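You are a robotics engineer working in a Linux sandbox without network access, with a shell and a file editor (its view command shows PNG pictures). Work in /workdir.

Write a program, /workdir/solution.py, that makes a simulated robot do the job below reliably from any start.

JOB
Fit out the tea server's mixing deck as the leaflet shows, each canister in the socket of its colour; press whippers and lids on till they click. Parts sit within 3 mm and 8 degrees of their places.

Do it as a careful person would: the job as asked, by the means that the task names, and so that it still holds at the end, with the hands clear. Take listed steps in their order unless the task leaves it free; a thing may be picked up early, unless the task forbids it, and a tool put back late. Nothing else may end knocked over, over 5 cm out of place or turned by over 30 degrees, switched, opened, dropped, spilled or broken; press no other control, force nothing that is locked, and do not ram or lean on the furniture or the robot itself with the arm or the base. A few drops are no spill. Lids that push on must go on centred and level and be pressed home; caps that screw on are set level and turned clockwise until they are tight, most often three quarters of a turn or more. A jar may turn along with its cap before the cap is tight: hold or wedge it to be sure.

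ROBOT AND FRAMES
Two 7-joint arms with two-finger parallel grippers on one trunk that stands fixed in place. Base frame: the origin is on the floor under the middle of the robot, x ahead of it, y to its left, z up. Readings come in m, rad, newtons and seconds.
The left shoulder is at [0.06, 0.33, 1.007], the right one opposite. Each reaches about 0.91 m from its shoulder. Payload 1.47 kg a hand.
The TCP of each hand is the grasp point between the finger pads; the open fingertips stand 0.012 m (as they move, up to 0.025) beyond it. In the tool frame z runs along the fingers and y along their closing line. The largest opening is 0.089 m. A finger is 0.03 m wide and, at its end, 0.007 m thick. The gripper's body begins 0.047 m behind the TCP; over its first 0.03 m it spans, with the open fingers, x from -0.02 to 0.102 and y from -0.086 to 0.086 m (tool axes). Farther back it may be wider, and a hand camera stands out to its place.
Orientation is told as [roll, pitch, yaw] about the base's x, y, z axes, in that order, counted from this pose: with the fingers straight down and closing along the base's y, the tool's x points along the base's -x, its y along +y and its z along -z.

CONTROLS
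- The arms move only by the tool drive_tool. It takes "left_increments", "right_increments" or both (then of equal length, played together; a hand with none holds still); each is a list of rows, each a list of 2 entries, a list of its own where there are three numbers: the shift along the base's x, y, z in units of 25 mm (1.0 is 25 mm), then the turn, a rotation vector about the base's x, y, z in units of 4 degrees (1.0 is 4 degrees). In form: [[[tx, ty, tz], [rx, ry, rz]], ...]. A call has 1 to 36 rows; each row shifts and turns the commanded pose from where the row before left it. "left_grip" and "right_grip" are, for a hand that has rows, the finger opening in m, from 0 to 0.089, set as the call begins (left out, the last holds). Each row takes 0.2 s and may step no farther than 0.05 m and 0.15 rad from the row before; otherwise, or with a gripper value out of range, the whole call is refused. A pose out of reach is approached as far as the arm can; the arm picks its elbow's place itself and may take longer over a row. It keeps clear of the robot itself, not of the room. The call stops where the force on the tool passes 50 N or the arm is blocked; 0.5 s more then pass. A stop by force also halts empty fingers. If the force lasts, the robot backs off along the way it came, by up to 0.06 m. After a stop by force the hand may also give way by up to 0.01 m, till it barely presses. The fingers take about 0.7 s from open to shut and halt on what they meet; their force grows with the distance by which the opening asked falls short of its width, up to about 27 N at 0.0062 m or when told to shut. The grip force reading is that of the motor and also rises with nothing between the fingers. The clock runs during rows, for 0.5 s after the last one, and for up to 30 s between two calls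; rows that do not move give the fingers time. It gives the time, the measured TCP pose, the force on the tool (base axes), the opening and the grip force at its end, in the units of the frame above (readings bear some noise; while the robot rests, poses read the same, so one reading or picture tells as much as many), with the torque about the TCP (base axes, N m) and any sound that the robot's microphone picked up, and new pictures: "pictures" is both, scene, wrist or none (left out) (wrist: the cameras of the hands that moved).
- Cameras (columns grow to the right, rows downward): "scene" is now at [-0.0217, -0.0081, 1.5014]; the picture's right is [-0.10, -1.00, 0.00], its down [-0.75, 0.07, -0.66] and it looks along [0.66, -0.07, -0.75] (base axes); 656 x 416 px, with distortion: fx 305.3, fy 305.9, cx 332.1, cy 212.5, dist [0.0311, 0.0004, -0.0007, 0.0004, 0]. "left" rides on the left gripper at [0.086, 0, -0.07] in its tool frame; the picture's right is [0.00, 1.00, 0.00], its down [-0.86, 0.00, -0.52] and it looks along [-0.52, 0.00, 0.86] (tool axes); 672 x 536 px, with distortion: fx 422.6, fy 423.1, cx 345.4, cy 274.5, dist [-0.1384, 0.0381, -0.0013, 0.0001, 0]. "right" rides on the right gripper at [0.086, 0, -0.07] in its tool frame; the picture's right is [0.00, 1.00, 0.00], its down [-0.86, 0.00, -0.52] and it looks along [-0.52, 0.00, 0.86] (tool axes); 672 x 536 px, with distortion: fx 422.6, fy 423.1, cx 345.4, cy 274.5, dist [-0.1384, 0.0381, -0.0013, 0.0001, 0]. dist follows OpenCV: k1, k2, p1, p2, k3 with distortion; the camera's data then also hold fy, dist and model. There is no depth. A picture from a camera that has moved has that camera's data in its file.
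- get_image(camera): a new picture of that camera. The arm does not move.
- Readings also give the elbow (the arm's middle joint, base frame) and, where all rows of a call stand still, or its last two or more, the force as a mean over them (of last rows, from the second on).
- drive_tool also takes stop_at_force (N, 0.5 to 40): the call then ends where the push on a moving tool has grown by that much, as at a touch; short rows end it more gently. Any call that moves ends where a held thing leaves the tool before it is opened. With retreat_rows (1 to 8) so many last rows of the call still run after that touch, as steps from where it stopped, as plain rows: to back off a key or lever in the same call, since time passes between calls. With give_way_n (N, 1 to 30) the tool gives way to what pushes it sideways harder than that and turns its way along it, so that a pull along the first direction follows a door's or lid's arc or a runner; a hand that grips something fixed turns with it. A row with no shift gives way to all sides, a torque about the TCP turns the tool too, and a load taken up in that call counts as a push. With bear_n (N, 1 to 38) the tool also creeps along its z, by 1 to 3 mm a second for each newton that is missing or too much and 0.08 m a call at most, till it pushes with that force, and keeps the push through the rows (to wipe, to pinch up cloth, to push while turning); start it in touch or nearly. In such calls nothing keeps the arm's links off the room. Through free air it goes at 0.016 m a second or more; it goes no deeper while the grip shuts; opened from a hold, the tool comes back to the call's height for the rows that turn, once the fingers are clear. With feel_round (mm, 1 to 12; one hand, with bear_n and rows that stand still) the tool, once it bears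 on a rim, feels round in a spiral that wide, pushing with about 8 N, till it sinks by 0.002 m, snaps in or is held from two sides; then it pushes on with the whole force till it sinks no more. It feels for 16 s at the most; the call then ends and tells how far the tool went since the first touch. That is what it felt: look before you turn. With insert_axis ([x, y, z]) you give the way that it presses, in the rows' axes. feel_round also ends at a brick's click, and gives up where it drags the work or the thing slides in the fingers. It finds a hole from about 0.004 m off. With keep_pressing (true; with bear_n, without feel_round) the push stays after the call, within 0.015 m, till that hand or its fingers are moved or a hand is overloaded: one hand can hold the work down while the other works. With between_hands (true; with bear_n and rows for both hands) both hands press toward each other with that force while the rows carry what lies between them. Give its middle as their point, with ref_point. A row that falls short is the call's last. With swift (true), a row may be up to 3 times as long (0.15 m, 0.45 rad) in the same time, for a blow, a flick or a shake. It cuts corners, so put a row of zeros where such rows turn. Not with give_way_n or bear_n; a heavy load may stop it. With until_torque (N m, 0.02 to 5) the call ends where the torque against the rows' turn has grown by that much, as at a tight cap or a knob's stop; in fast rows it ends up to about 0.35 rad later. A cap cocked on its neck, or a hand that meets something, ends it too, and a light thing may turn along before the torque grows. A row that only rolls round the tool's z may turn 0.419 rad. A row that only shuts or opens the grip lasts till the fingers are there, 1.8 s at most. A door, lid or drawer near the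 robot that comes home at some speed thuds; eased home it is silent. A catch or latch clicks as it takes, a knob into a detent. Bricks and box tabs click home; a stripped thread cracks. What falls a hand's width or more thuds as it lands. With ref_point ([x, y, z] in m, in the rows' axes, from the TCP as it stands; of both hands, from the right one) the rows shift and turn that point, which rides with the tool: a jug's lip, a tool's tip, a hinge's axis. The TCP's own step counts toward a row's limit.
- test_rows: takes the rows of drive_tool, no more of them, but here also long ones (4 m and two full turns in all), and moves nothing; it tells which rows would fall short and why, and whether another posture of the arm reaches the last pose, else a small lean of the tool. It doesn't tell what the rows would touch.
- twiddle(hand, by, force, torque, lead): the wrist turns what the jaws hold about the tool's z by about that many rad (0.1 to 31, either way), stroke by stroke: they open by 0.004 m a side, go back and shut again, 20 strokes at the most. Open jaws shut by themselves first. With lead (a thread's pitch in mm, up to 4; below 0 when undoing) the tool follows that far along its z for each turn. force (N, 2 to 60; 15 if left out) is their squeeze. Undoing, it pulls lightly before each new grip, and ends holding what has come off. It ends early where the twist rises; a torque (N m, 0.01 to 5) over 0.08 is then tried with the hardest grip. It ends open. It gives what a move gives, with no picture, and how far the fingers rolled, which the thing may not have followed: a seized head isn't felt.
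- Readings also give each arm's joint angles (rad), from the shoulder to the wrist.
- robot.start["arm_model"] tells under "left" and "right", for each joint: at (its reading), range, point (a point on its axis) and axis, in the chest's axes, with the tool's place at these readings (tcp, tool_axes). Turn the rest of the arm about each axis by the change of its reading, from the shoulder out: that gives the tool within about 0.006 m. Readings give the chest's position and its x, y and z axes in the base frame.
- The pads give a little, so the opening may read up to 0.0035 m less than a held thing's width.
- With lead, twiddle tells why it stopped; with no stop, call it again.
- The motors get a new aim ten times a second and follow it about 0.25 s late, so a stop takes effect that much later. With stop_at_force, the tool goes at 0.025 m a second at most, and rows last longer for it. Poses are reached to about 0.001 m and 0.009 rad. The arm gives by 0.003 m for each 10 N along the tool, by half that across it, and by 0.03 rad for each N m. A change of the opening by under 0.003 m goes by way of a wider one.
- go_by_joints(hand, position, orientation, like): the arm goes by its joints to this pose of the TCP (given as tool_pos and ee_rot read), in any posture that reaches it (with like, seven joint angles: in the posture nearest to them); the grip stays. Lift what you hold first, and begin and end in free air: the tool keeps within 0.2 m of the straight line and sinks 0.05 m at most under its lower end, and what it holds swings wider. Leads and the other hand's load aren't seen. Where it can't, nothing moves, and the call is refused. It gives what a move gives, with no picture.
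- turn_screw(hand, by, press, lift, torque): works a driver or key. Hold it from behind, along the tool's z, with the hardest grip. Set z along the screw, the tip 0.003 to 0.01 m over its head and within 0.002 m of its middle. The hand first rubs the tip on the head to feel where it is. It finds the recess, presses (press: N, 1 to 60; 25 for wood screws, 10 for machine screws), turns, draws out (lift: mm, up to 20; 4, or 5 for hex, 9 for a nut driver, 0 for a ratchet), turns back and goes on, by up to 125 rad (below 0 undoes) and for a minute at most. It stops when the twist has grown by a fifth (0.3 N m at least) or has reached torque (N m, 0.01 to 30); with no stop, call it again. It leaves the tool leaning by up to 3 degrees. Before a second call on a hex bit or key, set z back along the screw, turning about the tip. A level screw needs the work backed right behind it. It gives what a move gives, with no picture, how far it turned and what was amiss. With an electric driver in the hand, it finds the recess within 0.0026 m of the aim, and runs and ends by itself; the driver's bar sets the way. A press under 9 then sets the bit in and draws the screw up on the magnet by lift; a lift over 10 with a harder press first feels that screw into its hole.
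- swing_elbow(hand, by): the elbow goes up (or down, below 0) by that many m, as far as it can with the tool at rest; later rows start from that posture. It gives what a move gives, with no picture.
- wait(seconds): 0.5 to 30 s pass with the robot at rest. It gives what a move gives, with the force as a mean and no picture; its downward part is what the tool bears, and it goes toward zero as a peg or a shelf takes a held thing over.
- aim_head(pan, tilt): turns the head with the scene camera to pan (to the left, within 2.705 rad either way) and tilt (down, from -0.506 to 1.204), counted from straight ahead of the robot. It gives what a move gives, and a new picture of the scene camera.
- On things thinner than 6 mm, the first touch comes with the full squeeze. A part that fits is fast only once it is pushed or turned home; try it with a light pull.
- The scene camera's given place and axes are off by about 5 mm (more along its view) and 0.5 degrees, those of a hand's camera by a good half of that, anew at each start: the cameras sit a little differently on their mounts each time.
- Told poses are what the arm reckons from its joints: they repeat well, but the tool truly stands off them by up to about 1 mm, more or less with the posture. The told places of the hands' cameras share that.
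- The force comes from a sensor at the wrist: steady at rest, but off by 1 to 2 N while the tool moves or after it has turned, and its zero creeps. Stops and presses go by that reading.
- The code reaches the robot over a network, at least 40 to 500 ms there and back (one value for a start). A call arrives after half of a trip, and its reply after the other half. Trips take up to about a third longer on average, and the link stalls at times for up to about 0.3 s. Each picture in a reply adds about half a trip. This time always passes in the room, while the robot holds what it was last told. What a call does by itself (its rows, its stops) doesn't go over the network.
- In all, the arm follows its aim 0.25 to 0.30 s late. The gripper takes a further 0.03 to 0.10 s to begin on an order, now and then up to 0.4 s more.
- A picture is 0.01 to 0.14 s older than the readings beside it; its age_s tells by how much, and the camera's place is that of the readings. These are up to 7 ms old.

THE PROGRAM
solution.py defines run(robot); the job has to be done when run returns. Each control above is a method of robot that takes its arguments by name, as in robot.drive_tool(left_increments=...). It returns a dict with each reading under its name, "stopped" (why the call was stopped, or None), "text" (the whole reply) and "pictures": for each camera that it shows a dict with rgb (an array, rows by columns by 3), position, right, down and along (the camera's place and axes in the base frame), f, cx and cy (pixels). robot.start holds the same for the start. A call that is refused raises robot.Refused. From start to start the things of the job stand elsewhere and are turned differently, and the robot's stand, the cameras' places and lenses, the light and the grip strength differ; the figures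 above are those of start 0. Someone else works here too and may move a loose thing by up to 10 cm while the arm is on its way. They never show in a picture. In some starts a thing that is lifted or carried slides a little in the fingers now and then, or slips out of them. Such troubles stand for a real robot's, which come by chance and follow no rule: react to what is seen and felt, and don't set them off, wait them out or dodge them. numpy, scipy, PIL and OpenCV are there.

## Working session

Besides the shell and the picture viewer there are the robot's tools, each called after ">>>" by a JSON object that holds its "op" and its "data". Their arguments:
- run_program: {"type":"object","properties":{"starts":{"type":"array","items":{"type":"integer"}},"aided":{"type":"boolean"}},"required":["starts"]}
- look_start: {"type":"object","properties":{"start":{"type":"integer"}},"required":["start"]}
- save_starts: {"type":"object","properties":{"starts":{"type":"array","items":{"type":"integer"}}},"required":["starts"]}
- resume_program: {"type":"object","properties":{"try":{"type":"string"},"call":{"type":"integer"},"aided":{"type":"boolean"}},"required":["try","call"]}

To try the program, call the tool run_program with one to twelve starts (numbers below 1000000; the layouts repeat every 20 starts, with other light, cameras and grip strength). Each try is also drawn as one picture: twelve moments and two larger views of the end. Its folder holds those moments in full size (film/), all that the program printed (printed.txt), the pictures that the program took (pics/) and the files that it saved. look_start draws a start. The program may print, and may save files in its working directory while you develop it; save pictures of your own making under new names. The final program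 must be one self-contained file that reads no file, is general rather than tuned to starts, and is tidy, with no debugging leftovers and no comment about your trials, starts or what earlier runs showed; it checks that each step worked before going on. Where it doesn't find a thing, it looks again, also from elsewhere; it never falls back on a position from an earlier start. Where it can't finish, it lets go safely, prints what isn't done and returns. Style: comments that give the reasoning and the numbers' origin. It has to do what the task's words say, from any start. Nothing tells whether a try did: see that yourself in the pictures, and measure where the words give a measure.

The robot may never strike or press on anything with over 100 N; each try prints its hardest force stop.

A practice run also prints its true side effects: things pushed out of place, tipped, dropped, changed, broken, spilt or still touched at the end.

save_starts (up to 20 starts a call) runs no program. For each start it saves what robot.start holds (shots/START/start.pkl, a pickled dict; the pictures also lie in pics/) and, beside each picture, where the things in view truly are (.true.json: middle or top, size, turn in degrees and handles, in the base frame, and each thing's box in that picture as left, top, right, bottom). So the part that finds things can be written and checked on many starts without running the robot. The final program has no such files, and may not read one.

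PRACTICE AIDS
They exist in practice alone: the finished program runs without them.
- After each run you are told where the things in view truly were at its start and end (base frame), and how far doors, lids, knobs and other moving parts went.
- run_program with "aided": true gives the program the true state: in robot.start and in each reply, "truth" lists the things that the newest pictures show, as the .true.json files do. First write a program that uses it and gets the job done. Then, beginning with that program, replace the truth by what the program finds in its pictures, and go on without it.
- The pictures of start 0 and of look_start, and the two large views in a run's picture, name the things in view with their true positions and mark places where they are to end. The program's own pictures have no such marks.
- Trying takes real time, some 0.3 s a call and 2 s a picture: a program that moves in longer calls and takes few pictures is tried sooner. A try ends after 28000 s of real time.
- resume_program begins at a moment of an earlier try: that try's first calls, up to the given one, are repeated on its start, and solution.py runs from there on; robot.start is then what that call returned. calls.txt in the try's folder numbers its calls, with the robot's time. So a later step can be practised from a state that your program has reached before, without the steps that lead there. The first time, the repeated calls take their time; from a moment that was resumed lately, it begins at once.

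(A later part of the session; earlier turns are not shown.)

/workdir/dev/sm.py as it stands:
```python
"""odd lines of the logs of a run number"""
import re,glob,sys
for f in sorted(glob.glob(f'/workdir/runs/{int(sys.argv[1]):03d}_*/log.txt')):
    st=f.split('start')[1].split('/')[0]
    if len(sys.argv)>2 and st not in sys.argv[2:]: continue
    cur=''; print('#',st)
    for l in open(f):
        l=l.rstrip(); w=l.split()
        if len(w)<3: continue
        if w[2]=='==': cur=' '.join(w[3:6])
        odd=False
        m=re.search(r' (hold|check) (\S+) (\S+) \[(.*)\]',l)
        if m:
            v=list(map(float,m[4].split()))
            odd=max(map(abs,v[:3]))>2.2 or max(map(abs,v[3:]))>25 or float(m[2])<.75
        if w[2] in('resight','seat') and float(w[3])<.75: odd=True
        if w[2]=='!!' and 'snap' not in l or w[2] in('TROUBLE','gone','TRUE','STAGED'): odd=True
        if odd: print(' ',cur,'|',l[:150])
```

>>> {"op": "run_program", "data": {"starts": [112,113,114,115,116,117,118,119,120,121,122,123]}}

```text
start 112: the program ran to its end; ended at 494 s after 250 calls; force stops 0; side effects: none; picture: runs/021_start112/film.png
truly, at the start (base frame, m): mixing deck middle [0.69, -0.051, 0.77], turned -90.0 degrees; mixing bowl middle [0.568, -0.222, 0.767], turned -90.0 degrees; blue funnel middle [0.661, -0.223, 0.76], turned -90.0 degrees; green canister middle [0.59, 0.199, 0.791], turned -90.0 degrees; mixing bowl middle [0.568, -0.304, 0.767], turned -90.0 degrees; blue funnel middle [0.661, -0.305, 0.76], turned -90.0 degrees; brown canister middle [0.591, 0.281, 0.791], turned -90.0 degrees; mixing bowl middle [0.568, -0.386, 0.767], turned -90.0 degrees; blue funnel middle [0.661, -0.387, 0.76], turned -90.0 degrees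; red canister middle [0.59, 0.117, 0.791], turned -90.0 degrees; yellow whipper middle [0.732, -0.223, 0.769], turned -90.0 degrees; canister lid middle [0.726, 0.117, 0.758], turned -90.0 degrees; yellow whipper middle [0.732, -0.305, 0.769], turned -90.0 degrees; canister lid middle [0.726, 0.199, 0.758], turned -90.0 degrees; yellow whipper middle [0.732, -0.387, 0.769], turned -90.0 degrees; canister lid middle [0.726, 0.281, 0.758], turned -90.0 degrees
truly, at the end (base frame, m): mixing deck middle [0.69, -0.051, 0.77], turned -90.0 degrees; mixing bowl middle [0.645, 0.028, 0.787], turned -90.0 degrees; blue funnel middle [0.654, 0.028, 0.808], turned -91.0 degrees; green canister middle [0.707, 0.027, 0.811], turned -90.0 degrees; mixing bowl middle [0.645, -0.051, 0.787], turned -90.0 degrees; blue funnel middle [0.654, -0.051, 0.808], turned -90.0 degrees; brown canister middle [0.706, -0.051, 0.811], turned -90.0 degrees; mixing bowl middle [0.644, -0.129, 0.787], turned -91.0 degrees; blue funnel middle [0.654, -0.129, 0.808], turned -92.0 degrees; red canister middle [0.706, -0.129, 0.811], turned -90.0 degrees; yellow whipper middle [0.653, 0.027, 0.795], turned -90.0 degrees; canister lid middle [0.733, 0.027, 0.854], turned -90.0 degrees; yellow whipper middle [0.653, -0.051, 0.795], turned -90.0 degrees; canister lid middle [0.732, -0.129, 0.854], turned -90.0 degrees; yellow whipper middle [0.653, -0.129, 0.795], turned -91.0 degrees; canister lid middle [0.732, -0.051, 0.854], turned -90.0 degrees
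All parts are fitted.

start 113: the program ran to its end; ended at 426 s after 238 calls; force stops 0; side effects: none; picture: runs/021_start113/film.png
truly, at the start (base frame, m): mixing deck middle [0.693, -0.035, 0.77], turned -91.0 degrees; mixing bowl middle [0.57, -0.206, 0.767], turned -91.0 degrees; blue funnel middle [0.663, -0.207, 0.76], turned -91.0 degrees; green canister middle [0.596, 0.216, 0.791], turned -91.0 degrees; mixing bowl middle [0.569, -0.288, 0.767], turned -91.0 degrees; blue funnel middle [0.662, -0.289, 0.76], turned -91.0 degrees; brown canister middle [0.597, 0.298, 0.791], turned -91.0 degrees; mixing bowl middle [0.568, -0.37, 0.767], turned -91.0 degrees; blue funnel middle [0.661, -0.371, 0.76], turned -91.0 degrees; red canister middle [0.595, 0.134, 0.791], turned -91.0 degrees; yellow whipper middle [0.734, -0.208, 0.769], turned -91.0 degrees; canister lid middle [0.73, 0.132, 0.758], turned -91.0 degrees; yellow whipper middle [0.733, -0.29, 0.769], turned -91.0 degrees; canister lid middle [0.731, 0.214, 0.758], turned -91.0 degrees; yellow whipper middle [0.732, -0.372, 0.769], turned -91.0 degrees; canister lid middle [0.732, 0.296, 0.758], turned -91.0 degrees
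truly, at the end (base frame, m): mixing deck middle [0.693, -0.035, 0.77], turned -91.0 degrees; mixing bowl middle [0.649, 0.043, 0.787], turned -90.0 degrees; blue funnel middle [0.657, 0.044, 0.808], turned -96.0 degrees; green canister middle [0.711, 0.043, 0.811], turned -91.0 degrees; mixing bowl middle [0.647, -0.035, 0.787], turned -89.0 degrees; blue funnel middle [0.656, -0.034, 0.808], turned -91.0 degrees; brown canister middle [0.71, -0.035, 0.811], turned -91.0 degrees; mixing bowl middle [0.646, -0.112, 0.787], turned -90.0 degrees; blue funnel middle [0.655, -0.113, 0.808], turned -98.0 degrees; red canister middle [0.708, -0.113, 0.811], turned -91.0 degrees; yellow whipper middle [0.657, 0.043, 0.795], turned -91.0 degrees; canister lid middle [0.737, 0.043, 0.854], turned -90.0 degrees; yellow whipper middle [0.656, -0.035, 0.795], turned -92.0 degrees; canister lid middle [0.734, -0.114, 0.854], turned -91.0 degrees; yellow whipper middle [0.655, -0.113, 0.795], turned -91.0 degrees; canister lid middle [0.735, -0.035, 0.854], turned -91.0 degrees
All parts are fitted.

start 114: the program ran to its end; ended at 449 s after 241 calls; force stops 0; side effects: none; picture: runs/021_start114/film.png
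truly, at the start (base frame, m): mixing deck middle [0.687, -0.032, 0.77], turned -90.0 degrees; mixing bowl middle [0.566, -0.203, 0.767], turned -90.0 degrees; blue funnel middle [0.659, -0.204, 0.76], turned -90.0 degrees; green canister middle [0.588, 0.219, 0.791], turned -90.0 degrees; mixing bowl middle [0.565, -0.285, 0.767], turned -90.0 degrees; blue funnel middle [0.658, -0.286, 0.76], turned -90.0 degrees; brown canister middle [0.588, 0.301, 0.791], turned -90.0 degrees; mixing bowl middle [0.565, -0.367, 0.767], turned -90.0 degrees; blue funnel middle [0.658, -0.368, 0.76], turned -90.0 degrees; red canister middle [0.587, 0.137, 0.791], turned -90.0 degrees; yellow whipper middle [0.73, -0.204, 0.769], turned -90.0 degrees; canister lid middle [0.723, 0.136, 0.758], turned -90.0 degrees; yellow whipper middle [0.729, -0.286, 0.769], turned -90.0 degrees; canister lid middle [0.723, 0.218, 0.758], turned -90.0 degrees; yellow whipper middle [0.729, -0.368, 0.769], turned -90.0 degrees; canister lid middle [0.724, 0.3, 0.758], turned -90.0 degrees
truly, at the end (base frame, m): mixing deck middle [0.687, -0.032, 0.77], turned -90.0 degrees; mixing bowl middle [0.642, 0.046, 0.787], turned -90.0 degrees; blue funnel middle [0.652, 0.046, 0.808], turned -90.0 degrees; green canister middle [0.705, 0.047, 0.811], turned -90.0 degrees; mixing bowl middle [0.642, -0.032, 0.787], turned -90.0 degrees; blue funnel middle [0.652, -0.031, 0.808], turned -92.0 degrees; brown canister middle [0.704, -0.032, 0.811], turned -90.0 degrees; mixing bowl middle [0.642, -0.11, 0.787], turned -90.0 degrees; blue funnel middle [0.651, -0.109, 0.808], turned -91.0 degrees; red canister middle [0.704, -0.11, 0.811], turned -90.0 degrees; yellow whipper middle [0.651, 0.046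, 0.795], turned -90.0 degrees; canister lid middle [0.73, 0.046, 0.854], turned -90.0 degrees; yellow whipper middle [0.65, -0.032, 0.795], turned -91.0 degrees; canister lid middle [0.729, -0.11, 0.854], turned -90.0 degrees; yellow whipper middle [0.65, -0.11, 0.795], turned -90.0 degrees; canister lid middle [0.73, -0.032, 0.854], turned -90.0 degrees
Trouble: the bowl is no longer where it was
All parts are fitted.

start 115: the program ran to its end; ended at 682 s after 310 calls; force stops 0; side effects: none; picture: runs/021_start115/film.png
truly, at the start (base frame, m): mixing deck middle [0.683, -0.037, 0.77], turned -91.0 degrees; mixing bowl middle [0.56, -0.207, 0.767], turned -91.0 degrees; blue funnel middle [0.653, -0.208, 0.76], turned -91.0 degrees; green canister middle [0.586, 0.215, 0.791], turned -91.0 degrees; mixing bowl middle [0.558, -0.289, 0.767], turned -91.0 degrees; blue funnel middle [0.651, -0.29, 0.76], turned -91.0 degrees; brown canister middle [0.588, 0.297, 0.791], turned -91.0 degrees; mixing bowl middle [0.557, -0.371, 0.767], turned -91.0 degrees; blue funnel middle [0.65, -0.372, 0.76], turned -91.0 degrees; red canister middle [0.585, 0.133, 0.791], turned -91.0 degrees; yellow whipper middle [0.724, -0.209, 0.769], turned -91.0 degrees; canister lid middle [0.721, 0.131, 0.758], turned -91.0 degrees; yellow whipper middle [0.722, -0.291, 0.769], turned -91.0 degrees; canister lid middle [0.722, 0.213, 0.758], turned -91.0 degrees; yellow whipper middle [0.721, -0.373, 0.769], turned -91.0 degrees; canister lid middle [0.723, 0.295, 0.758], turned -91.0 degrees
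truly, at the end (base frame, m): mixing deck middle [0.683, -0.037, 0.77], turned -91.0 degrees; mixing bowl middle [0.639, 0.042, 0.787], turned -90.0 degrees; blue funnel middle [0.648, 0.042, 0.808], turned -91.0 degrees; green canister middle [0.701, 0.041, 0.811], turned -91.0 degrees; mixing bowl middle [0.638, -0.036, 0.787], turned -91.0 degrees; blue funnel middle [0.647, -0.037, 0.808], turned -91.0 degrees; brown canister middle [0.7, -0.037, 0.811], turned -91.0 degrees; mixing bowl middle [0.637, -0.114, 0.787], turned -91.0 degrees; blue funnel middle [0.647, -0.114, 0.808], turned -92.0 degrees; red canister middle [0.699, -0.115, 0.811], turned -90.0 degrees; yellow whipper middle [0.648, 0.042, 0.795], turned -92.0 degrees; canister lid middle [0.727, 0.041, 0.854], turned -91.0 degrees; yellow whipper middle [0.646, -0.036, 0.795], turned -92.0 degrees; canister lid middle [0.724, -0.115, 0.854], turned -90.0 degrees; yellow whipper middle [0.645, -0.114, 0.795], turned -91.0 degrees; canister lid middle [0.726, -0.037, 0.854], turned -91.0 degrees
Trouble: the bowl has slid in the fingers
Trouble: the bowl is no longer where it was
Trouble: the bowl has slid in the fingers
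All parts are fitted.

start 116: the program ran to its end; ended at 574 s after 260 calls; force stops 0; side effects: none; picture: runs/021_start116/film.png
truly, at the start (base frame, m): mixing deck middle [0.686, -0.004, 0.77], turned -90.0 degrees; mixing bowl middle [0.565, -0.175, 0.767], turned -90.0 degrees; blue funnel middle [0.658, -0.176, 0.76], turned -90.0 degrees; green canister middle [0.587, 0.247, 0.791], turned -90.0 degrees; mixing bowl middle [0.564, -0.257, 0.767], turned -90.0 degrees; blue funnel middle [0.657, -0.258, 0.76], turned -90.0 degrees; brown canister middle [0.587, 0.329, 0.791], turned -90.0 degrees; mixing bowl middle [0.564, -0.339, 0.767], turned -90.0 degrees; blue funnel middle [0.657, -0.34, 0.76], turned -90.0 degrees; red canister middle [0.587, 0.165, 0.791], turned -90.0 degrees; yellow whipper middle [0.729, -0.176, 0.769], turned -90.0 degrees; canister lid middle [0.722, 0.164, 0.758], turned -90.0 degrees; yellow whipper middle [0.728, -0.258, 0.769], turned -90.0 degrees; canister lid middle [0.723, 0.246, 0.758], turned -90.0 degrees; yellow whipper middle [0.728, -0.34, 0.769], turned -90.0 degrees; canister lid middle [0.723, 0.328, 0.758], turned -90.0 degrees
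truly, at the end (base frame, m): mixing deck middle [0.687, -0.004, 0.77], turned -90.0 degrees; mixing bowl middle [0.641, 0.074, 0.787], turned -90.0 degrees; blue funnel middle [0.651, 0.074, 0.808], turned -90.0 degrees; green canister middle [0.704, 0.074, 0.811], turned -90.0 degrees; mixing bowl middle [0.641, -0.003, 0.787], turned -90.0 degrees; blue funnel middle [0.651, -0.004, 0.808], turned -91.0 degrees; brown canister middle [0.704, -0.004, 0.811], turned -90.0 degrees; mixing bowl middle [0.641, -0.082, 0.787], turned -91.0 degrees; blue funnel middle [0.65, -0.081, 0.808], turned -57.0 degrees; red canister middle [0.703, -0.081, 0.811], turned -90.0 degrees; yellow whipper middle [0.65, 0.075, 0.795], turned -91.0 degrees; canister lid middle [0.73, 0.074, 0.854], turned -90.0 degrees; yellow whipper middle [0.65, -0.003, 0.795], turned -91.0 degrees; canister lid middle [0.728, -0.082, 0.854], turned -90.0 degrees; yellow whipper middle [0.649, -0.081, 0.795], turned -91.0 degrees; canister lid middle [0.729, -0.004, 0.854], turned -90.0 degrees
Trouble: the funnel slipped out of the right hand
All parts are fitted.

start 117: the program ran to its end; ended at 750 s after 332 calls; force stops 0; side effects: none; picture: runs/021_start117/film.png
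truly, at the start (base frame, m): mixing deck middle [0.695, -0.03, 0.77], turned -90.0 degrees; mixing bowl middle [0.574, -0.202, 0.767], turned -90.0 degrees; blue funnel middle [0.667, -0.202, 0.76], turned -90.0 degrees; green canister middle [0.594, 0.22, 0.791], turned -90.0 degrees; mixing bowl middle [0.574, -0.284, 0.767], turned -90.0 degrees; blue funnel middle [0.667, -0.284, 0.76], turned -90.0 degrees; brown canister middle [0.594, 0.302, 0.791], turned -90.0 degrees; mixing bowl middle [0.574, -0.366, 0.767], turned -90.0 degrees; blue funnel middle [0.667, -0.366, 0.76], turned -90.0 degrees; red canister middle [0.594, 0.138, 0.791], turned -90.0 degrees; yellow whipper middle [0.738, -0.202, 0.769], turned -90.0 degrees; canister lid middle [0.73, 0.138, 0.758], turned -90.0 degrees; yellow whipper middle [0.738, -0.284, 0.769], turned -90.0 degrees; canister lid middle [0.73, 0.22, 0.758], turned -90.0 degrees; yellow whipper middle [0.738, -0.366, 0.769], turned -90.0 degrees; canister lid middle [0.73, 0.302, 0.758], turned -90.0 degrees
truly, at the end (base frame, m): mixing deck middle [0.695, -0.03, 0.77], turned -90.0 degrees; mixing bowl middle [0.65, 0.048, 0.787], turned -90.0 degrees; blue funnel middle [0.659, 0.047, 0.808], turned -90.0 degrees; green canister middle [0.712, 0.048, 0.811], turned -90.0 degrees; mixing bowl middle [0.649, -0.03, 0.787], turned -91.0 degrees; blue funnel middle [0.658, -0.03, 0.808], turned -90.0 degrees; brown canister middle [0.712, -0.03, 0.811], turned -90.0 degrees; mixing bowl middle [0.649, -0.108, 0.787], turned -90.0 degrees; blue funnel middle [0.658, -0.108, 0.808], turned -90.0 degrees; red canister middle [0.712, -0.108, 0.811], turned -90.0 degrees; yellow whipper middle [0.658, 0.048, 0.795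], turned -90.0 degrees; canister lid middle [0.738, 0.048, 0.854], turned -90.0 degrees; yellow whipper middle [0.658, -0.03, 0.795], turned -90.0 degrees; canister lid middle [0.738, -0.108, 0.854], turned -90.0 degrees; yellow whipper middle [0.658, -0.108, 0.795], turned -90.0 degrees; canister lid middle [0.737, -0.03, 0.854], turned -90.0 degrees
Trouble: a part is not in its place
All parts are fitted.

start 118: the program ran to its end; ended at 565 s after 253 calls; force stops 0; side effects: none; picture: runs/021_start118/film.png
truly, at the start (base frame, m): mixing deck middle [0.687, -0.032, 0.77], turned -89.0 degrees; mixing bowl middle [0.57, -0.207, 0.767], turned -89.0 degrees; blue funnel middle [0.663, -0.204, 0.76], turned -89.0 degrees; green canister middle [0.581, 0.216, 0.791], turned -89.0 degrees; mixing bowl middle [0.572, -0.289, 0.767], turned -89.0 degrees; blue funnel middle [0.665, -0.286, 0.76], turned -89.0 degrees; brown canister middle [0.579, 0.298, 0.791], turned -89.0 degrees; mixing bowl middle [0.574, -0.371, 0.767], turned -89.0 degrees; blue funnel middle [0.667, -0.368, 0.76], turned -89.0 degrees; red canister middle [0.583, 0.134, 0.791], turned -89.0 degrees; yellow whipper middle [0.734, -0.203, 0.769], turned -89.0 degrees; canister lid middle [0.718, 0.137, 0.758], turned -89.0 degrees; yellow whipper middle [0.736, -0.285, 0.769], turned -89.0 degrees; canister lid middle [0.716, 0.219, 0.758], turned -89.0 degrees; yellow whipper middle [0.738, -0.367, 0.769], turned -89.0 degrees; canister lid middle [0.714, 0.301, 0.758], turned -89.0 degrees
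truly, at the end (base frame, m): mixing deck middle [0.687, -0.032, 0.77], turned -89.0 degrees; mixing bowl middle [0.639, 0.045, 0.787], turned -90.0 degrees; blue funnel middle [0.648, 0.045, 0.808], turned -88.0 degrees; green canister middle [0.702, 0.047, 0.811], turned -89.0 degrees; mixing bowl middle [0.641, -0.033, 0.787], turned -89.0 degrees; blue funnel middle [0.65, -0.034, 0.808], turned -87.0 degrees; brown canister middle [0.704, -0.031, 0.811], turned -89.0 degrees; mixing bowl middle [0.643, -0.111, 0.787], turned -89.0 degrees; blue funnel middle [0.652, -0.111, 0.808], turned -89.0 degrees; red canister middle [0.706, -0.109, 0.811], turned -89.0 degrees; yellow whipper middle [0.648, 0.045, 0.795], turned -87.0 degrees; canister lid middle [0.728, 0.048, 0.854], turned -89.0 degrees; yellow whipper middle [0.65, -0.033, 0.795], turned -87.0 degrees; canister lid middle [0.732, -0.108, 0.854], turned -89.0 degrees; yellow whipper middle [0.652, -0.111, 0.795], turned -87.0 degrees; canister lid middle [0.73, -0.03, 0.854], turned -89.0 degrees
Trouble: the canister slipped out of the left hand
All parts are fitted.

start 119: the program ran to its end; ended at 618 s after 311 calls; force stops 0; side effects: none; picture: runs/021_start119/film.png
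truly, at the start (base frame, m): mixing deck middle [0.691, -0.072, 0.77], turned -90.0 degrees; mixing bowl middle [0.57, -0.244, 0.767], turned -90.0 degrees; blue funnel middle [0.663, -0.244, 0.76], turned -90.0 degrees; green canister middle [0.59, 0.178, 0.791], turned -90.0 degrees; mixing bowl middle [0.57, -0.326, 0.767], turned -90.0 degrees; blue funnel middle [0.663, -0.326, 0.76], turned -90.0 degrees; brown canister middle [0.59, 0.26, 0.791], turned -90.0 degrees; mixing bowl middle [0.57, -0.408, 0.767], turned -90.0 degrees; blue funnel middle [0.663, -0.408, 0.76], turned -90.0 degrees; red canister middle [0.59, 0.096, 0.791], turned -90.0 degrees; yellow whipper middle [0.734, -0.244, 0.769], turned -90.0 degrees; canister lid middle [0.726, 0.096, 0.758], turned -90.0 degrees; yellow whipper middle [0.734, -0.326, 0.769], turned -90.0 degrees; canister lid middle [0.726, 0.178, 0.758], turned -90.0 degrees; yellow whipper middle [0.734, -0.408, 0.769], turned -90.0 degrees; canister lid middle [0.726, 0.26, 0.758], turned -90.0 degrees
truly, at the end (base frame, m): mixing deck middle [0.691, -0.072, 0.77], turned -90.0 degrees; mixing bowl middle [0.645, 0.007, 0.787], turned -90.0 degrees; blue funnel middle [0.654, 0.007, 0.808], turned -86.0 degrees; green canister middle [0.708, 0.006, 0.811], turned -90.0 degrees; mixing bowl middle [0.645, -0.072, 0.787], turned -90.0 degrees; blue funnel middle [0.654, -0.072, 0.808], turned -90.0 degrees; brown canister middle [0.708, -0.072, 0.811], turned -90.0 degrees; mixing bowl middle [0.645, -0.15, 0.787], turned -90.0 degrees; blue funnel middle [0.654, -0.149, 0.808], turned -91.0 degrees; red canister middle [0.708, -0.149, 0.811], turned -90.0 degrees; yellow whipper middle [0.654, 0.006,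 0.795], turned -90.0 degrees; canister lid middle [0.734, 0.006, 0.854], turned 90.0 degrees; yellow whipper middle [0.654, -0.072, 0.795], turned -90.0 degrees; canister lid middle [0.734, -0.15, 0.854], turned -90.0 degrees; yellow whipper middle [0.654, -0.15, 0.795], turned -90.0 degrees; canister lid middle [0.734, -0.072, 0.854], turned -90.0 degrees
Trouble: the bowl slipped out of the right hand
Trouble: the lid does not go in
Trouble: the lid slipped out of the right hand
All parts are fitted.

start 120: the program ran to its end; ended at 461 s after 244 calls; force stops 0; side effects: none; picture: runs/021_start120/film.png
truly, at the start (base frame, m): mixing deck middle [0.695, -0.03, 0.77], turned -90.0 degrees; mixing bowl middle [0.574, -0.202, 0.767], turned -90.0 degrees; blue funnel middle [0.667, -0.202, 0.76], turned -90.0 degrees; green canister middle [0.594, 0.22, 0.791], turned -90.0 degrees; mixing bowl middle [0.574, -0.284, 0.767], turned -90.0 degrees; blue funnel middle [0.667, -0.284, 0.76], turned -90.0 degrees; brown canister middle [0.594, 0.302, 0.791], turned -90.0 degrees; mixing bowl middle [0.574, -0.366, 0.767], turned -90.0 degrees; blue funnel middle [0.667, -0.366, 0.76], turned -90.0 degrees; red canister middle [0.594, 0.138, 0.791], turned -90.0 degrees; yellow whipper middle [0.738, -0.202, 0.769], turned -90.0 degrees; canister lid middle [0.73, 0.138, 0.758], turned -90.0 degrees; yellow whipper middle [0.738, -0.284, 0.769], turned -90.0 degrees; canister lid middle [0.73, 0.22, 0.758], turned -90.0 degrees; yellow whipper middle [0.738, -0.366, 0.769], turned -90.0 degrees; canister lid middle [0.73, 0.302, 0.758], turned -90.0 degrees
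truly, at the end (base frame, m): mixing deck middle [0.695, -0.03, 0.77], turned -90.0 degrees; mixing bowl middle [0.65, 0.048, 0.787], turned -89.0 degrees; blue funnel middle [0.659, 0.048, 0.808], turned -90.0 degrees; green canister middle [0.712, 0.048, 0.811], turned -90.0 degrees; mixing bowl middle [0.65, -0.03, 0.787], turned -90.0 degrees; blue funnel middle [0.659, -0.03, 0.808], turned -90.0 degrees; brown canister middle [0.712, -0.029, 0.811], turned -90.0 degrees; mixing bowl middle [0.65, -0.108, 0.787], turned -90.0 degrees; blue funnel middle [0.659, -0.107, 0.808], turned -91.0 degrees; red canister middle [0.712, -0.108, 0.811], turned -90.0 degrees; yellow whipper middle [0.658, 0.048, 0.795], turned -90.0 degrees; canister lid middle [0.738, 0.048, 0.854], turned -90.0 degrees; yellow whipper middle [0.658, -0.03, 0.795], turned -90.0 degrees; canister lid middle [0.738, -0.108, 0.854], turned -90.0 degrees; yellow whipper middle [0.658, -0.108, 0.795], turned -90.0 degrees; canister lid middle [0.737, -0.029, 0.854], turned -90.0 degrees
All parts are fitted.

start 121: the program ran to its end; ended at 685 s after 291 calls; force stops 0; side effects: none; picture: runs/021_start121/film.png
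truly, at the start (base frame, m): mixing deck middle [0.691, -0.016, 0.77], turned -91.0 degrees; mixing bowl middle [0.566, -0.186, 0.767], turned -91.0 degrees; blue funnel middle [0.659, -0.188, 0.76], turned -91.0 degrees; green canister middle [0.594, 0.236, 0.791], turned -91.0 degrees; mixing bowl middle [0.565, -0.268, 0.767], turned -91.0 degrees; blue funnel middle [0.658, -0.27, 0.76], turned -91.0 degrees; brown canister middle [0.596, 0.318, 0.791], turned -91.0 degrees; mixing bowl middle [0.564, -0.35, 0.767], turned -91.0 degrees; blue funnel middle [0.657, -0.352, 0.76], turned -91.0 degrees; red canister middle [0.593, 0.154, 0.791], turned -91.0 degrees; yellow whipper middle [0.73, -0.189, 0.769], turned -91.0 degrees; canister lid middle [0.728, 0.151, 0.758], turned -91.0 degrees; yellow whipper middle [0.729, -0.271, 0.769], turned -91.0 degrees; canister lid middle [0.73, 0.233, 0.758], turned -91.0 degrees; yellow whipper middle [0.728, -0.353, 0.769], turned -91.0 degrees; canister lid middle [0.731, 0.315, 0.758], turned -91.0 degrees
truly, at the end (base frame, m): mixing deck middle [0.691, -0.016, 0.77], turned -91.0 degrees; mixing bowl middle [0.646, 0.063, 0.787], turned -91.0 degrees; blue funnel middle [0.656, 0.062, 0.808], turned -92.0 degrees; green canister middle [0.709, 0.062, 0.811], turned -91.0 degrees; mixing bowl middle [0.645, -0.015, 0.787], turned -92.0 degrees; blue funnel middle [0.654, -0.015, 0.808], turned -92.0 degrees; brown canister middle [0.708, -0.016, 0.811], turned -91.0 degrees; mixing bowl middle [0.644, -0.093, 0.787], turned -91.0 degrees; blue funnel middle [0.654, -0.093, 0.808], turned -93.0 degrees; red canister middle [0.706, -0.095, 0.811], turned -91.0 degrees; yellow whipper middle [0.655, 0.063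, 0.795], turned -92.0 degrees; canister lid middle [0.735, 0.061, 0.854], turned -92.0 degrees; yellow whipper middle [0.654, -0.015, 0.795], turned -92.0 degrees; canister lid middle [0.732, -0.095, 0.854], turned -91.0 degrees; yellow whipper middle [0.652, -0.093, 0.795], turned -92.0 degrees; canister lid middle [0.733, -0.017, 0.854], turned -91.0 degrees
Trouble: the bowl has slid in the fingers
Trouble: the canister slipped out of the right hand
All parts are fitted.

start 122: the program ran to its end; ended at 428 s after 241 calls; force stops 0; side effects: none; picture: runs/021_start122/film.png
truly, at the start (base frame, m): mixing deck middle [0.689, -0.025, 0.77], turned -91.0 degrees; mixing bowl middle [0.565, -0.195, 0.767], turned -91.0 degrees; blue funnel middle [0.658, -0.197, 0.76], turned -91.0 degrees; green canister middle [0.593, 0.226, 0.791], turned -91.0 degrees; mixing bowl middle [0.564, -0.277, 0.767], turned -91.0 degrees; blue funnel middle [0.657, -0.279, 0.76], turned -91.0 degrees; brown canister middle [0.595, 0.308, 0.791], turned -91.0 degrees; mixing bowl middle [0.563, -0.359, 0.767], turned -91.0 degrees; blue funnel middle [0.656, -0.361, 0.76], turned -91.0 degrees; red canister middle [0.592, 0.144, 0.791], turned -91.0 degrees; yellow whipper middle [0.729, -0.198, 0.769], turned -91.0 degrees; canister lid middle [0.727, 0.142, 0.758], turned -91.0 degrees; yellow whipper middle [0.728, -0.28, 0.769], turned -91.0 degrees; canister lid middle [0.729, 0.224, 0.758], turned -91.0 degrees; yellow whipper middle [0.727, -0.362, 0.769], turned -91.0 degrees; canister lid middle [0.73, 0.306, 0.758], turned -91.0 degrees
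truly, at the end (base frame, m): mixing deck middle [0.69, -0.025, 0.77], turned -91.0 degrees; mixing bowl middle [0.645, 0.053, 0.787], turned -91.0 degrees; blue funnel middle [0.654, 0.053, 0.808], turned -92.0 degrees; green canister middle [0.708, 0.053, 0.811], turned -91.0 degrees; mixing bowl middle [0.644, -0.024, 0.787], turned -91.0 degrees; blue funnel middle [0.653, -0.026, 0.808], turned -92.0 degrees; brown canister middle [0.707, -0.026, 0.811], turned -91.0 degrees; mixing bowl middle [0.643, -0.103, 0.787], turned -92.0 degrees; blue funnel middle [0.652, -0.103, 0.808], turned -93.0 degrees; red canister middle [0.705, -0.104, 0.811], turned -91.0 degrees; yellow whipper middle [0.654, 0.053, 0.795], turned -92.0 degrees; canister lid middle [0.733, 0.053, 0.854], turned -91.0 degrees; yellow whipper middle [0.653, -0.025, 0.795], turned -92.0 degrees; canister lid middle [0.731, -0.105, 0.854], turned -91.0 degrees; yellow whipper middle [0.651, -0.103, 0.795], turned -92.0 degrees; canister lid middle [0.732, -0.026, 0.854], turned -91.0 degrees
Trouble: the bowl is no longer where it was
All parts are fitted.

start 123: the program ran to its end; ended at 410 s after 238 calls; force stops 0; side effects: none; picture: runs/021_start123/film.png
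truly, at the start (base frame, m): mixing deck middle [0.689, -0.006, 0.77], turned -92.0 degrees; mixing bowl middle [0.562, -0.174, 0.767], turned -92.0 degrees; blue funnel middle [0.655, -0.177, 0.76], turned -92.0 degrees; green canister middle [0.597, 0.247, 0.791], turned -92.0 degrees; mixing bowl middle [0.56, -0.256, 0.767], turned -92.0 degrees; blue funnel middle [0.653, -0.259, 0.76], turned -92.0 degrees; brown canister middle [0.6, 0.329, 0.791], turned -92.0 degrees; mixing bowl middle [0.557, -0.338, 0.767], turned -92.0 degrees; blue funnel middle [0.65, -0.341, 0.76], turned -92.0 degrees; red canister middle [0.594, 0.165, 0.791], turned -92.0 degrees; yellow whipper middle [0.726, -0.179, 0.769], turned -92.0 degrees; canister lid middle [0.73, 0.161, 0.758], turned -92.0 degrees; yellow whipper middle [0.724, -0.261, 0.769], turned -92.0 degrees; canister lid middle [0.732, 0.243, 0.758], turned -92.0 degrees; yellow whipper middle [0.721, -0.343, 0.769], turned -92.0 degrees; canister lid middle [0.735, 0.325, 0.758], turned -92.0 degrees
truly, at the end (base frame, m): mixing deck middle [0.689, -0.006, 0.77], turned -92.0 degrees; mixing bowl middle [0.646, 0.073, 0.787], turned -90.0 degrees; blue funnel middle [0.656, 0.074, 0.808], turned -94.0 degrees; green canister middle [0.708, 0.072, 0.811], turned -92.0 degrees; mixing bowl middle [0.644, -0.005, 0.787], turned -90.0 degrees; blue funnel middle [0.653, -0.005, 0.808], turned -94.0 degrees; brown canister middle [0.706, -0.007, 0.811], turned -92.0 degrees; mixing bowl middle [0.64, -0.082, 0.787], turned -93.0 degrees; blue funnel middle [0.649, -0.082, 0.808], turned -96.0 degrees; red canister middle [0.703, -0.084, 0.811], turned -92.0 degrees; yellow whipper middle [0.655, 0.073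, 0.795], turned -95.0 degrees; canister lid middle [0.734, 0.071, 0.854], turned -92.0 degrees; yellow whipper middle [0.652, -0.005, 0.795], turned -94.0 degrees; canister lid middle [0.729, -0.085, 0.854], turned -92.0 degrees; yellow whipper middle [0.65, -0.083, 0.795], turned -94.0 degrees; canister lid middle [0.731, -0.008, 0.854], turned -92.0 degrees
All parts are fitted.
```

```bash
cd /workdir; python3 dev/sm.py 21 2>&1 | cut -c1-170 | grep -v "whipper . right .* hold 0.7" | head -90; echo; grep -A7 "== funnel" runs/021_start113/log.txt | cut -c1-150 | head -30; grep "find funnel" runs/021_start113/log.txt
```

```text
# 112
  lid 2 right | 210  402 hold 0.99 0.71 [0.3 2.4 1.1 -2.5 0.4 0.3]
# 113
# 114
  bowl 1 right |  47   97 resight 0.12 0.72 [-2.9 -1.5 -0.2 0.0]
  bowl 1 right |  47   97 TROUBLE the bowl is no longer where it was
# 115
  bowl 1 right |  53  111 hold 0.85 0.69 [-0.3 -1.0 0.6 0.5 39.6 0.3]
  bowl 1 right |  53  111 TROUBLE the bowl has slid in the fingers
  bowl 1 right |  75  189 resight 0.24 0.75 [-1.2 -2.1 0.5 4.6]
  bowl 1 right |  75  189 TROUBLE the bowl is no longer where it was
  bowl 2 right | 110  288 hold 0.86 0.69 [-0.4 -0.9 1.2 0.1 57.7 0.0]
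  bowl 2 right | 110  288 TROUBLE the bowl has slid in the fingers
# 116
  funnel 2 right | 144  307 !! None stopped in row 8 (right hand): the held thing left the tool; the commanded pose is now the measured one
  funnel 2 right | 144  307 TROUBLE the funnel slipped out of the right hand
# 117
  bowl 2 right |  72  137 TROUBLE a part is not in its place
# 118
  canister 0 left | 182  369 !! None stopped in row 8 (left hand): the held thing left the tool; the commanded pose is now the measured one
  canister 0 left | 182  369 TROUBLE the canister slipped out of the left hand
  lid 1 left | 237  516 check 0.96 0.85 [-1.2 1.2 -2.4 -0.9 -2.1 2.3]
# 119
  bowl 2 right |  64  123 !! None stopped in row 10 (right hand): the held thing left the tool; the commanded pose is now the measured one
  bowl 2 right |  64  123 TROUBLE the bowl slipped out of the right hand
  lid 2 right | 228  429 hold 0.90 0.72 [2.4 -1.4 -0.3 -0.8 -0.1 -7.6]
  lid 2 right | 230  430 hold 0.82 0.73 [3.3 -0.4 -0.1 -1.0 -0.8 -2.7]
  lid 2 right | 240  449 TROUBLE the lid does not go in
  lid 2 right | 242  454 !! None stopped in row 3 (right hand): the held thing left the tool; the commanded pose is now the measured one
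  lid 2 right | 242  454 TROUBLE the lid slipped out of the right hand
# 120
# 121
  bowl 2 right |  63  140 hold 0.86 0.68 [0.3 -0.2 0.9 1.1 48.2 0.6]
  bowl 2 right |  63  140 TROUBLE the bowl has slid in the fingers
  canister 2 right | 182  406 !! None stopped in row 7 (right hand): the held thing left the tool; the commanded pose is now the measured one
  canister 2 right | 182  406 TROUBLE the canister slipped out of the right hand
# 122
  bowl 2 right |  60  114 resight 0.14 0.72 [-3.6 2.8 0.1 0.6]
  bowl 2 right |  60  114 TROUBLE the bowl is no longer where it was
# 123

109  196 == funnel 0 right 0.79 62.00 <661 -207 780 h-0 t10> <655 43 828 h0 t10>
111  199 resight 0.98 0.89 [-0.2 -0.1 0.0 0.0]
113  202 resight 0.99 0.89 [-0.0 0.0 0.1 -0.0]
114  204 grip 54.00 [-0.2 -0.2 0.2]
116  208 hold 0.95 0.86 [0.1 0.8 0.0 -0.9 -0.1 -0.7]
116  208 seat 0.94 0.51 [0.9 -0.0 0.1 0.2]
118  212 push 6 [0.2 0.4 -0.3] [0.0 0.0 2.1] []
122  215 check 0.99 0.86 [-0.1 0.4 0.4 0.3 1.9 0.0]
122  215 == funnel 1 right 0.80 76.00 <660 -289 780 h0 t10> <653 -35 828 h-0 t10>
124  218 resight 1.00 0.89 [0.0 -0.1 0.2 0.0]
126  221 resight 0.98 0.89 [0.0 -0.1 0.2 -0.0]
127  222 grip 54.00 [0.1 0.1 0.1]
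129  226 hold 0.94 0.86 [-0.4 0.7 0.2 -0.7 -0.6 -0.5]
129  226 seat 0.94 0.52 [0.3 0.1 0.0 1.5]
131  230 push 6 [0.7 0.5 -0.2] [-0.9 -0.4 3.0] []
135  233 check 0.97 0.89 [0.1 0.3 0.2 -1.0 1.1 0.0]
135  233 == funnel 2 right 0.81 76.00 <659 -371 780 h0 t10> <653 -113 828 h-1 t10>
137  236 resight 1.00 0.89 [0.2 -0.5 0.1 0.0]
139  239 resight 0.98 0.89 [0.0 0.2 -0.0 -0.0]
140  241 grip 54.00 [0.0 0.1 0.1]
142  246 hold 0.94 0.86 [-0.3 1.0 -0.1 -1.6 -0.4 -1.1]
142  246 seat 0.97 0.50 [0.8 0.1 0.1 0.4]
144  250 push 6 [-0.0 0.8 -0.6] [-1.1 -0.5 3.5] []
148  252 check 0.98 0.87 [-0.3 -0.3 0.1 -0.1 1.4 -0.0]
 28   52 find funnel 0.32 [658.4 -378.2 761.4] 0.96 0.88 0.98 <660.2 -371.1 749.7 y-0.0 l0.1>
 28   52 find funnel 0.29 [663.0 -199.6 761.4] 0.93 0.89 0.92 <662.1 -207.3 749.8 y0.0 l0.1>
 28   52 find funnel 0.28 [660.5 -290.2 761.4] 1.00 1.00 0.99 <661.2 -289.2 750.1 y-0.0 l0.0>
```

```bash
cd /workdir; awk '$1>=30 && $1<=175' runs/021_start117/log.txt | cut -c1-170 | grep -v "unfold\|resight\|grip" | head -70; echo; awk '$1>=222 && $1<=285' runs/021_start119/log.txt | cut -c1-150 | grep -v unfold | head -60
```

```text
 31   66 find canister 0.89 [614.1 305.5 799.4] 0.99 0.86 0.92 <619.2 302.9 750.5 y-0.1 l0.3>
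 31   66 nose 1.00 0.59
 31   66 find canister 0.88 [614.4 141.0 799.4] 0.98 0.85 1.00 <619.1 138.2 749.8 y0.1 l0.1>
 31   66 nose 1.00 0.59
 31   66 find canister 0.87 [609.1 220.4 799.4] 0.98 0.92 0.94 <619.3 220.4 750.1 y-0.0 l0.2>
 31   66 nose 1.00 0.83
 31   66 find lid 0.70 [729.7 220.6 759.8] 1.00 0.85 1.00 <729.0 220.6 752.0 y-0.1 l0.0>
 31   66 find lid 0.69 [730.4 303.2 759.8] 1.00 0.77 1.00 <729.2 302.5 750.4 y0.0 l0.0>
 31   66 find lid 0.69 [730.6 138.0 759.8] 0.90 0.77 1.00 <729.2 138.6 750.4 y-0.0 l0.1>
 31   66 == bowl 0 right 0.91 75.00 <581 -201 785 h-11 t10> <656 49 805 h-11 t10>
 39   86 hold 0.87 0.70 [-0.5 0.3 0.4 0.6 1.5 0.5]
 39   86 seat 0.98 0.48 [0.1 -0.2 -0.0 0.1]
 41   91 push 6 [-0.3 0.0 -0.5] [-2.0 -1.5 4.5] []
 45   94 check 0.96 0.62 [0.2 0.0 0.2 0.0 -5.1 -0.0]
 45   94 == bowl 1 right 0.92 75.00 <581 -283 785 h11 t10> <656 -30 805 h11 t10>
 52  106 hold 0.90 0.69 [-0.8 -0.2 -0.0 0.3 -0.1 0.2]
 52  106 seat 0.99 0.59 [-0.0 0.3 0.2 -0.0]
 54  112 push 6 [0.1 0.2 -0.3] [-2.1 -0.8 4.4] []
 58  115 check 0.99 0.62 [0.6 0.3 0.0 1.5 -3.5 0.0]
 58  115 == bowl 2 right 0.93 75.00 <581 -365 785 h11 t10> <656 -108 805 h11 t10>
 65  127 hold 0.89 0.69 [-0.4 -0.1 0.1 -0.2 0.4 -0.1]
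 65  127 seat 0.98 0.43 [0.1 -0.0 0.2 -0.5]
 67  133 push 6 [0.3 0.0 -0.3] [0.5 -0.6 0.6] []
 70  135 check 0.98 0.62 [0.7 0.1 -0.0 0.9 -2.9 -0.0]
 72  137 inspect deck 0.98 0.70 [-0.4 -0.1 0.3 0.8 5.7 0.4]
 72  137 inspect bowl 0 0.57 0.82 -4.53 [-3.0 -2.7 0.0]
 72  137 inspect bowl 1 0.44 0.87 12.40 [-3.8 -0.5 -0.1]
 72  137 inspect bowl 2 0.58 0.83 4.19 [-3.5 2.4 -0.1]
 72  137 TROUBLE a part is not in its place
 86  158 examine [568.5 -29.5 965.4] 4
 86  158 fallen bowl 0.74 0.51 0.00 <657 -29 774 h1 t12> [645.1 -29.1 759.1]
 88  191 find bowl 0.23 [502.9 -10.2 770.6] 0.48 0.73 0.97 <478.9 -19.5 750.6 y-110.1 l0.1>
 88  191 find bowl 0.17 [502.8 -62.0 770.6] 0.39 0.64 0.77 <493.8 -38.6 750.2 y-2.0 l0.0>
 88  191 find bowl 0.16 [884.9 -174.4 770.6] 0.58 0.17 0.66 <912.0 -158.9 750.3 y60.2 l0.0>
 88  191 find bowl 0.13 [502.2 28.9 770.6] 0.29 0.69 0.33 <495.1 47.8 750.3 y-16.0 l0.0>
 98  223 find bowl 0.18 [500.2 147.2 770.6] 0.35 0.80 0.92 <478.4 169.3 750.3 y-21.6 l0.1>
 98  223 find bowl 0.13 [500.9 194.6 770.6] 0.38 0.89 0.76 <488.5 198.8 750.0 y90.9 l0.1>
101  233 find bowl 0.19 [503.7 -222.7 770.6] 0.42 0.83 0.74 <489.9 -240.8 750.2 y30.1 l0.1>
104  241 find bowl 0.15 [523.2 238.9 770.6] 0.34 0.70 0.14 <509.0 213.4 750.2 y176.3 l0.0>
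110  254 find bowl 0.26 [739.2 345.4 770.6] 0.37 0.71 0.81 <727.7 316.6 750.3 y59.9 l0.1>
110  254 nose 0.50 0.39
110  254 find bowl 0.21 [482.2 244.8 770.6] 0.54 0.59 0.69 <494.5 243.1 750.4 y-84.8 l0.1>
110  254 find bowl 0.14 [482.3 248.2 770.6] 0.52 0.59 0.69 <494.5 243.0 750.4 y-84.8 l0.1>
110  254 find bowl 0.13 [482.2 244.8 770.6] 0.54 0.59 0.69 <494.5 243.1 750.4 y-84.8 l0.1>
110  254 find bowl 0.13 [482.2 244.8 770.6] 0.54 0.59 0.69 <494.5 243.1 750.4 y-84.8 l0.1>
110  254 find bowl 0.13 [482.2 244.8 770.6] 0.54 0.59 0.69 <494.5 243.1 750.4 y-84.8 l0.1>
110  254 find bowl 0.13 [482.2 244.8 770.6] 0.54 0.59 0.69 <494.5 243.1 750.4 y-84.8 l0.1>
110  254 find bowl 0.13 [482.2 244.8 770.6] 0.54 0.59 0.69 <494.5 243.1 750.4 y-84.8 l0.1>
113  273 find bowl 0.21 [894.8 -190.6 770.6] 0.27 0.41 0.57 <897.9 -206.6 750.5 y158.0 l0.0>
113  273 find bowl 0.21 [498.5 -320.0 770.6] 0.46 0.74 0.58 <497.2 -332.7 750.3 y80.4 l0.1>
124  301 examine [657.0 48.4 750.2] 4
124  301 fallen bowl 0.79 0.76 99.05 <657.1 -29.6 770.0 y-66.8 l0.3> [653.8 -21.7 787.1]
124  301 == rescue bowl left 6.47 71.00 <663 -31 804 h-11 t10> <568 -217 788 h-0 t15> <564.5 -216.7 752.9 y-56.4 l5.0>
129  340 aside <564.5 -216.7 752.9 y-56.4 l5.0> <567 -217 788 h-1 t15>
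137  357 find bowl 0.68 [560.8 -216.1 770.6] 0.96 0.88 0.99 <563.5 -216.6 751.1 y10.0 l0.1>
137  357 nose 1.00 1.00
148  382 examine [563.5 -216.6 750.2] 4
148  382 fallen bowl 0.95 0.88 194.36 <563.6 -216.7 749.3 y10.4 l0.2> [555.2 -218.3 766.4]
150  415 inspect deck 0.96 0.76 [0.2 0.4 0.4 0.6 7.7 -0.4]
150  415 inspect bowl 0 0.62 0.82 -4.22 [-2.9 -2.6 -0.1]
150  415 inspect bowl 2 0.62 0.85 -0.54 [-0.4 -0.4 0.2]
150  415 == bowl 1 right 0.71 75.00 <562 -217 785 h-1 t10> <656 -29 805 h-11 t10>
157  427 hold 0.92 0.68 [-0.7 0.1 0.8 0.9 0.2 0.6]
157  427 seat 0.97 0.54 [-0.1 -0.4 -0.3 0.2]
159  433 push 6 [-0.2 -0.0 -0.5] [-1.2 -0.9 2.5] []
163  436 check 0.96 0.63 [0.3 -0.4 -0.0 0.6 -2.4 -1.1]
165  438 inspect deck 0.98 0.69 [0.3 0.3 0.4 -1.3 4.4 -0.7]
165  438 inspect bowl 0 0.82 0.83 0.00 [-0.6 -0.2 0.3]
165  438 inspect bowl 2 0.84 0.84 -0.48 [-0.8 -0.2 0.5]
165  438 inspect bowl 1 0.60 0.91 -0.22 [-0.9 0.2 -0.4]

223  420 resight 0.99 0.85 [0.0 1.3 -0.7 2.6]
225  423 resight 0.97 0.85 [-0.1 -0.3 -0.7 -0.9]
226  424 grip 47.90 [-0.4 0.4 0.1]
228  429 hold 0.90 0.72 [2.4 -1.4 -0.3 -0.8 -0.1 -7.6]
228  429 seat 0.96 0.81 [-0.7 0.1 0.1 -2.9]
230  430 hold 0.82 0.73 [3.3 -0.4 -0.1 -1.0 -0.8 -2.7]
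230  430 seat 0.99 0.76 [-0.0 0.3 0.2 0.7]
234  437 hold 0.82 0.73 [-0.3 -0.4 -0.4 -1.1 -0.8 -0.3]
234  437 seat 0.99 0.64 [-0.2 -0.2 0.3 -7.1]
238  444 hold 0.83 0.73 [1.1 -0.0 -0.3 -1.7 -0.7 -1.9]
238  444 seat 1.00 0.64 [0.4 -0.2 0.4 1.4]
240  449 TROUBLE the lid does not go in
240  449 aside <723.5 -323.2 750.1 y0.4 l0.5> <715 -325 780 h-0 t10>
242  454 !! None stopped in row 3 (right hand): the held thing left the tool; the commanded pose is now the measured one
242  454 TROUBLE the lid slipped out of the right hand
245  457 find lid 0.72 [715.4 -323.1 759.4] 0.97 1.00 1.00 <716.5 -325.8 747.7 y-179.5 l0.1>
253  468 examine [716.5 -325.8 749.8] 4
253  468 fallen lid 0.98 0.81 173.72 <715.1 -324.2 749.4 y-0.4 l1.5> [715.2 -324.4 757.3]
255  502 inspect deck 0.89 0.39 [-0.1 -0.4 -1.5 -2.4 4.0 -2.3]
255  502 inspect funnel 2 0.97 0.74 0 [0.0 0.1 -0.6]
255  502 inspect funnel 0 0.98 0.74 0 [-0.4 0.0 -0.0]
255  502 inspect funnel 1 0.94 0.77 0 [-0.1 0.1 -0.7]
255  502 inspect canister 2 0.99 0.57 0.07 [0.7 -0.0 -0.9]
255  502 inspect canister 1 0.96 0.68 0.37 [-0.2 0.3 0.3]
255  502 inspect canister 0 0.97 0.60 0.31 [-0.5 0.3 0.0]
255  502 == lid 2 right 1.00 70.00 <712 -324 783 h-0 t20> <730 -149 879 h-0 t20>
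257  506 resight 0.98 0.85 [0.2 -0.8 -0.3 2.1]
259  509 resight 0.97 0.85 [0.1 0.0 -0.6 -0.6]
260  511 grip 47.90 [0.1 -0.1 0.1]
262  515 hold 0.99 0.74 [-0.7 -0.6 0.8 1.6 0.2 -2.7]
262  515 seat 0.94 0.82 [-0.6 0.7 0.3 0.2]
264  521 !! snap 
264  521 push 6 [0.0 0.3 -1.0] [-0.8 -1.0 2.6] ['snap']
268  524 check 0.98 0.85 [-0.6 0.0 -1.4 -0.2 -3.6 -2.2]
268  524 == lid 1 left 2.47 70.00 <722 260 783 h-0 t25> <729 -71 879 h0 t25>
271  532 resight 0.97 0.85 [-0.0 0.4 -0.4 1.5]
273  536 resight 0.94 0.85 [-0.4 -0.4 -0.9 -0.7]
274  538 grip 47.90 [0.0 0.1 0.0]
276  544 hold 0.86 0.74 [-0.8 -0.3 1.0 -1.2 -0.6 0.4]
276  544 seat 0.95 0.81 [0.1 -0.9 0.7 -2.4]
278  550 push 6 [0.8 -1.4 3.4] [-0.6 0.6 0.6] []
279  553 push 12 [-0.3 -1.0 2.6] [-2.1 0.3 7.4] []
280  554 !! snap 
280  554 push 19 [-0.4 0.0 -1.9] [-1.1 -0.6 6.0] ['snap']
284  557 check 0.95 0.85 [-0.7 0.1 -0.4 0.3 -1.0 -3.2]
284  557 == lid 0 left 9.66 80.00 <725 99 781 h-90 t15> <723 143 781 h45 t15>
```

```bash
cd /workdir; cat dev/v.py; python3 dev/v.py 21:117:72 21:117:165; cp /tmp/a.png /tmp/b.png; python3 dev/v.py 21:119:228 21:119:230 21:119:238 21:119:262
```

```text
from lk import *
def show(run,st,call,crop=None):
    e=at(run,st,call); V,B,p=build(e)
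    items=[(p.kind.shape,p.pose)] if p else []
    items+=[(q.kind.shape,q.pose) for q in B.parts if q is not p and q.lane is not None and q.kind in(CANISTER,LID)]
    return label(draw(V,items,[(DECK,B.deck)],scale=1,crop=crop),f'{st}:{call}')
if __name__=='__main__':
    a=[tuple(map(int,x.split(':'))) for x in sys.argv[1:]]
    tile([show(*x) for x in a],2,'/tmp/a.png')
```

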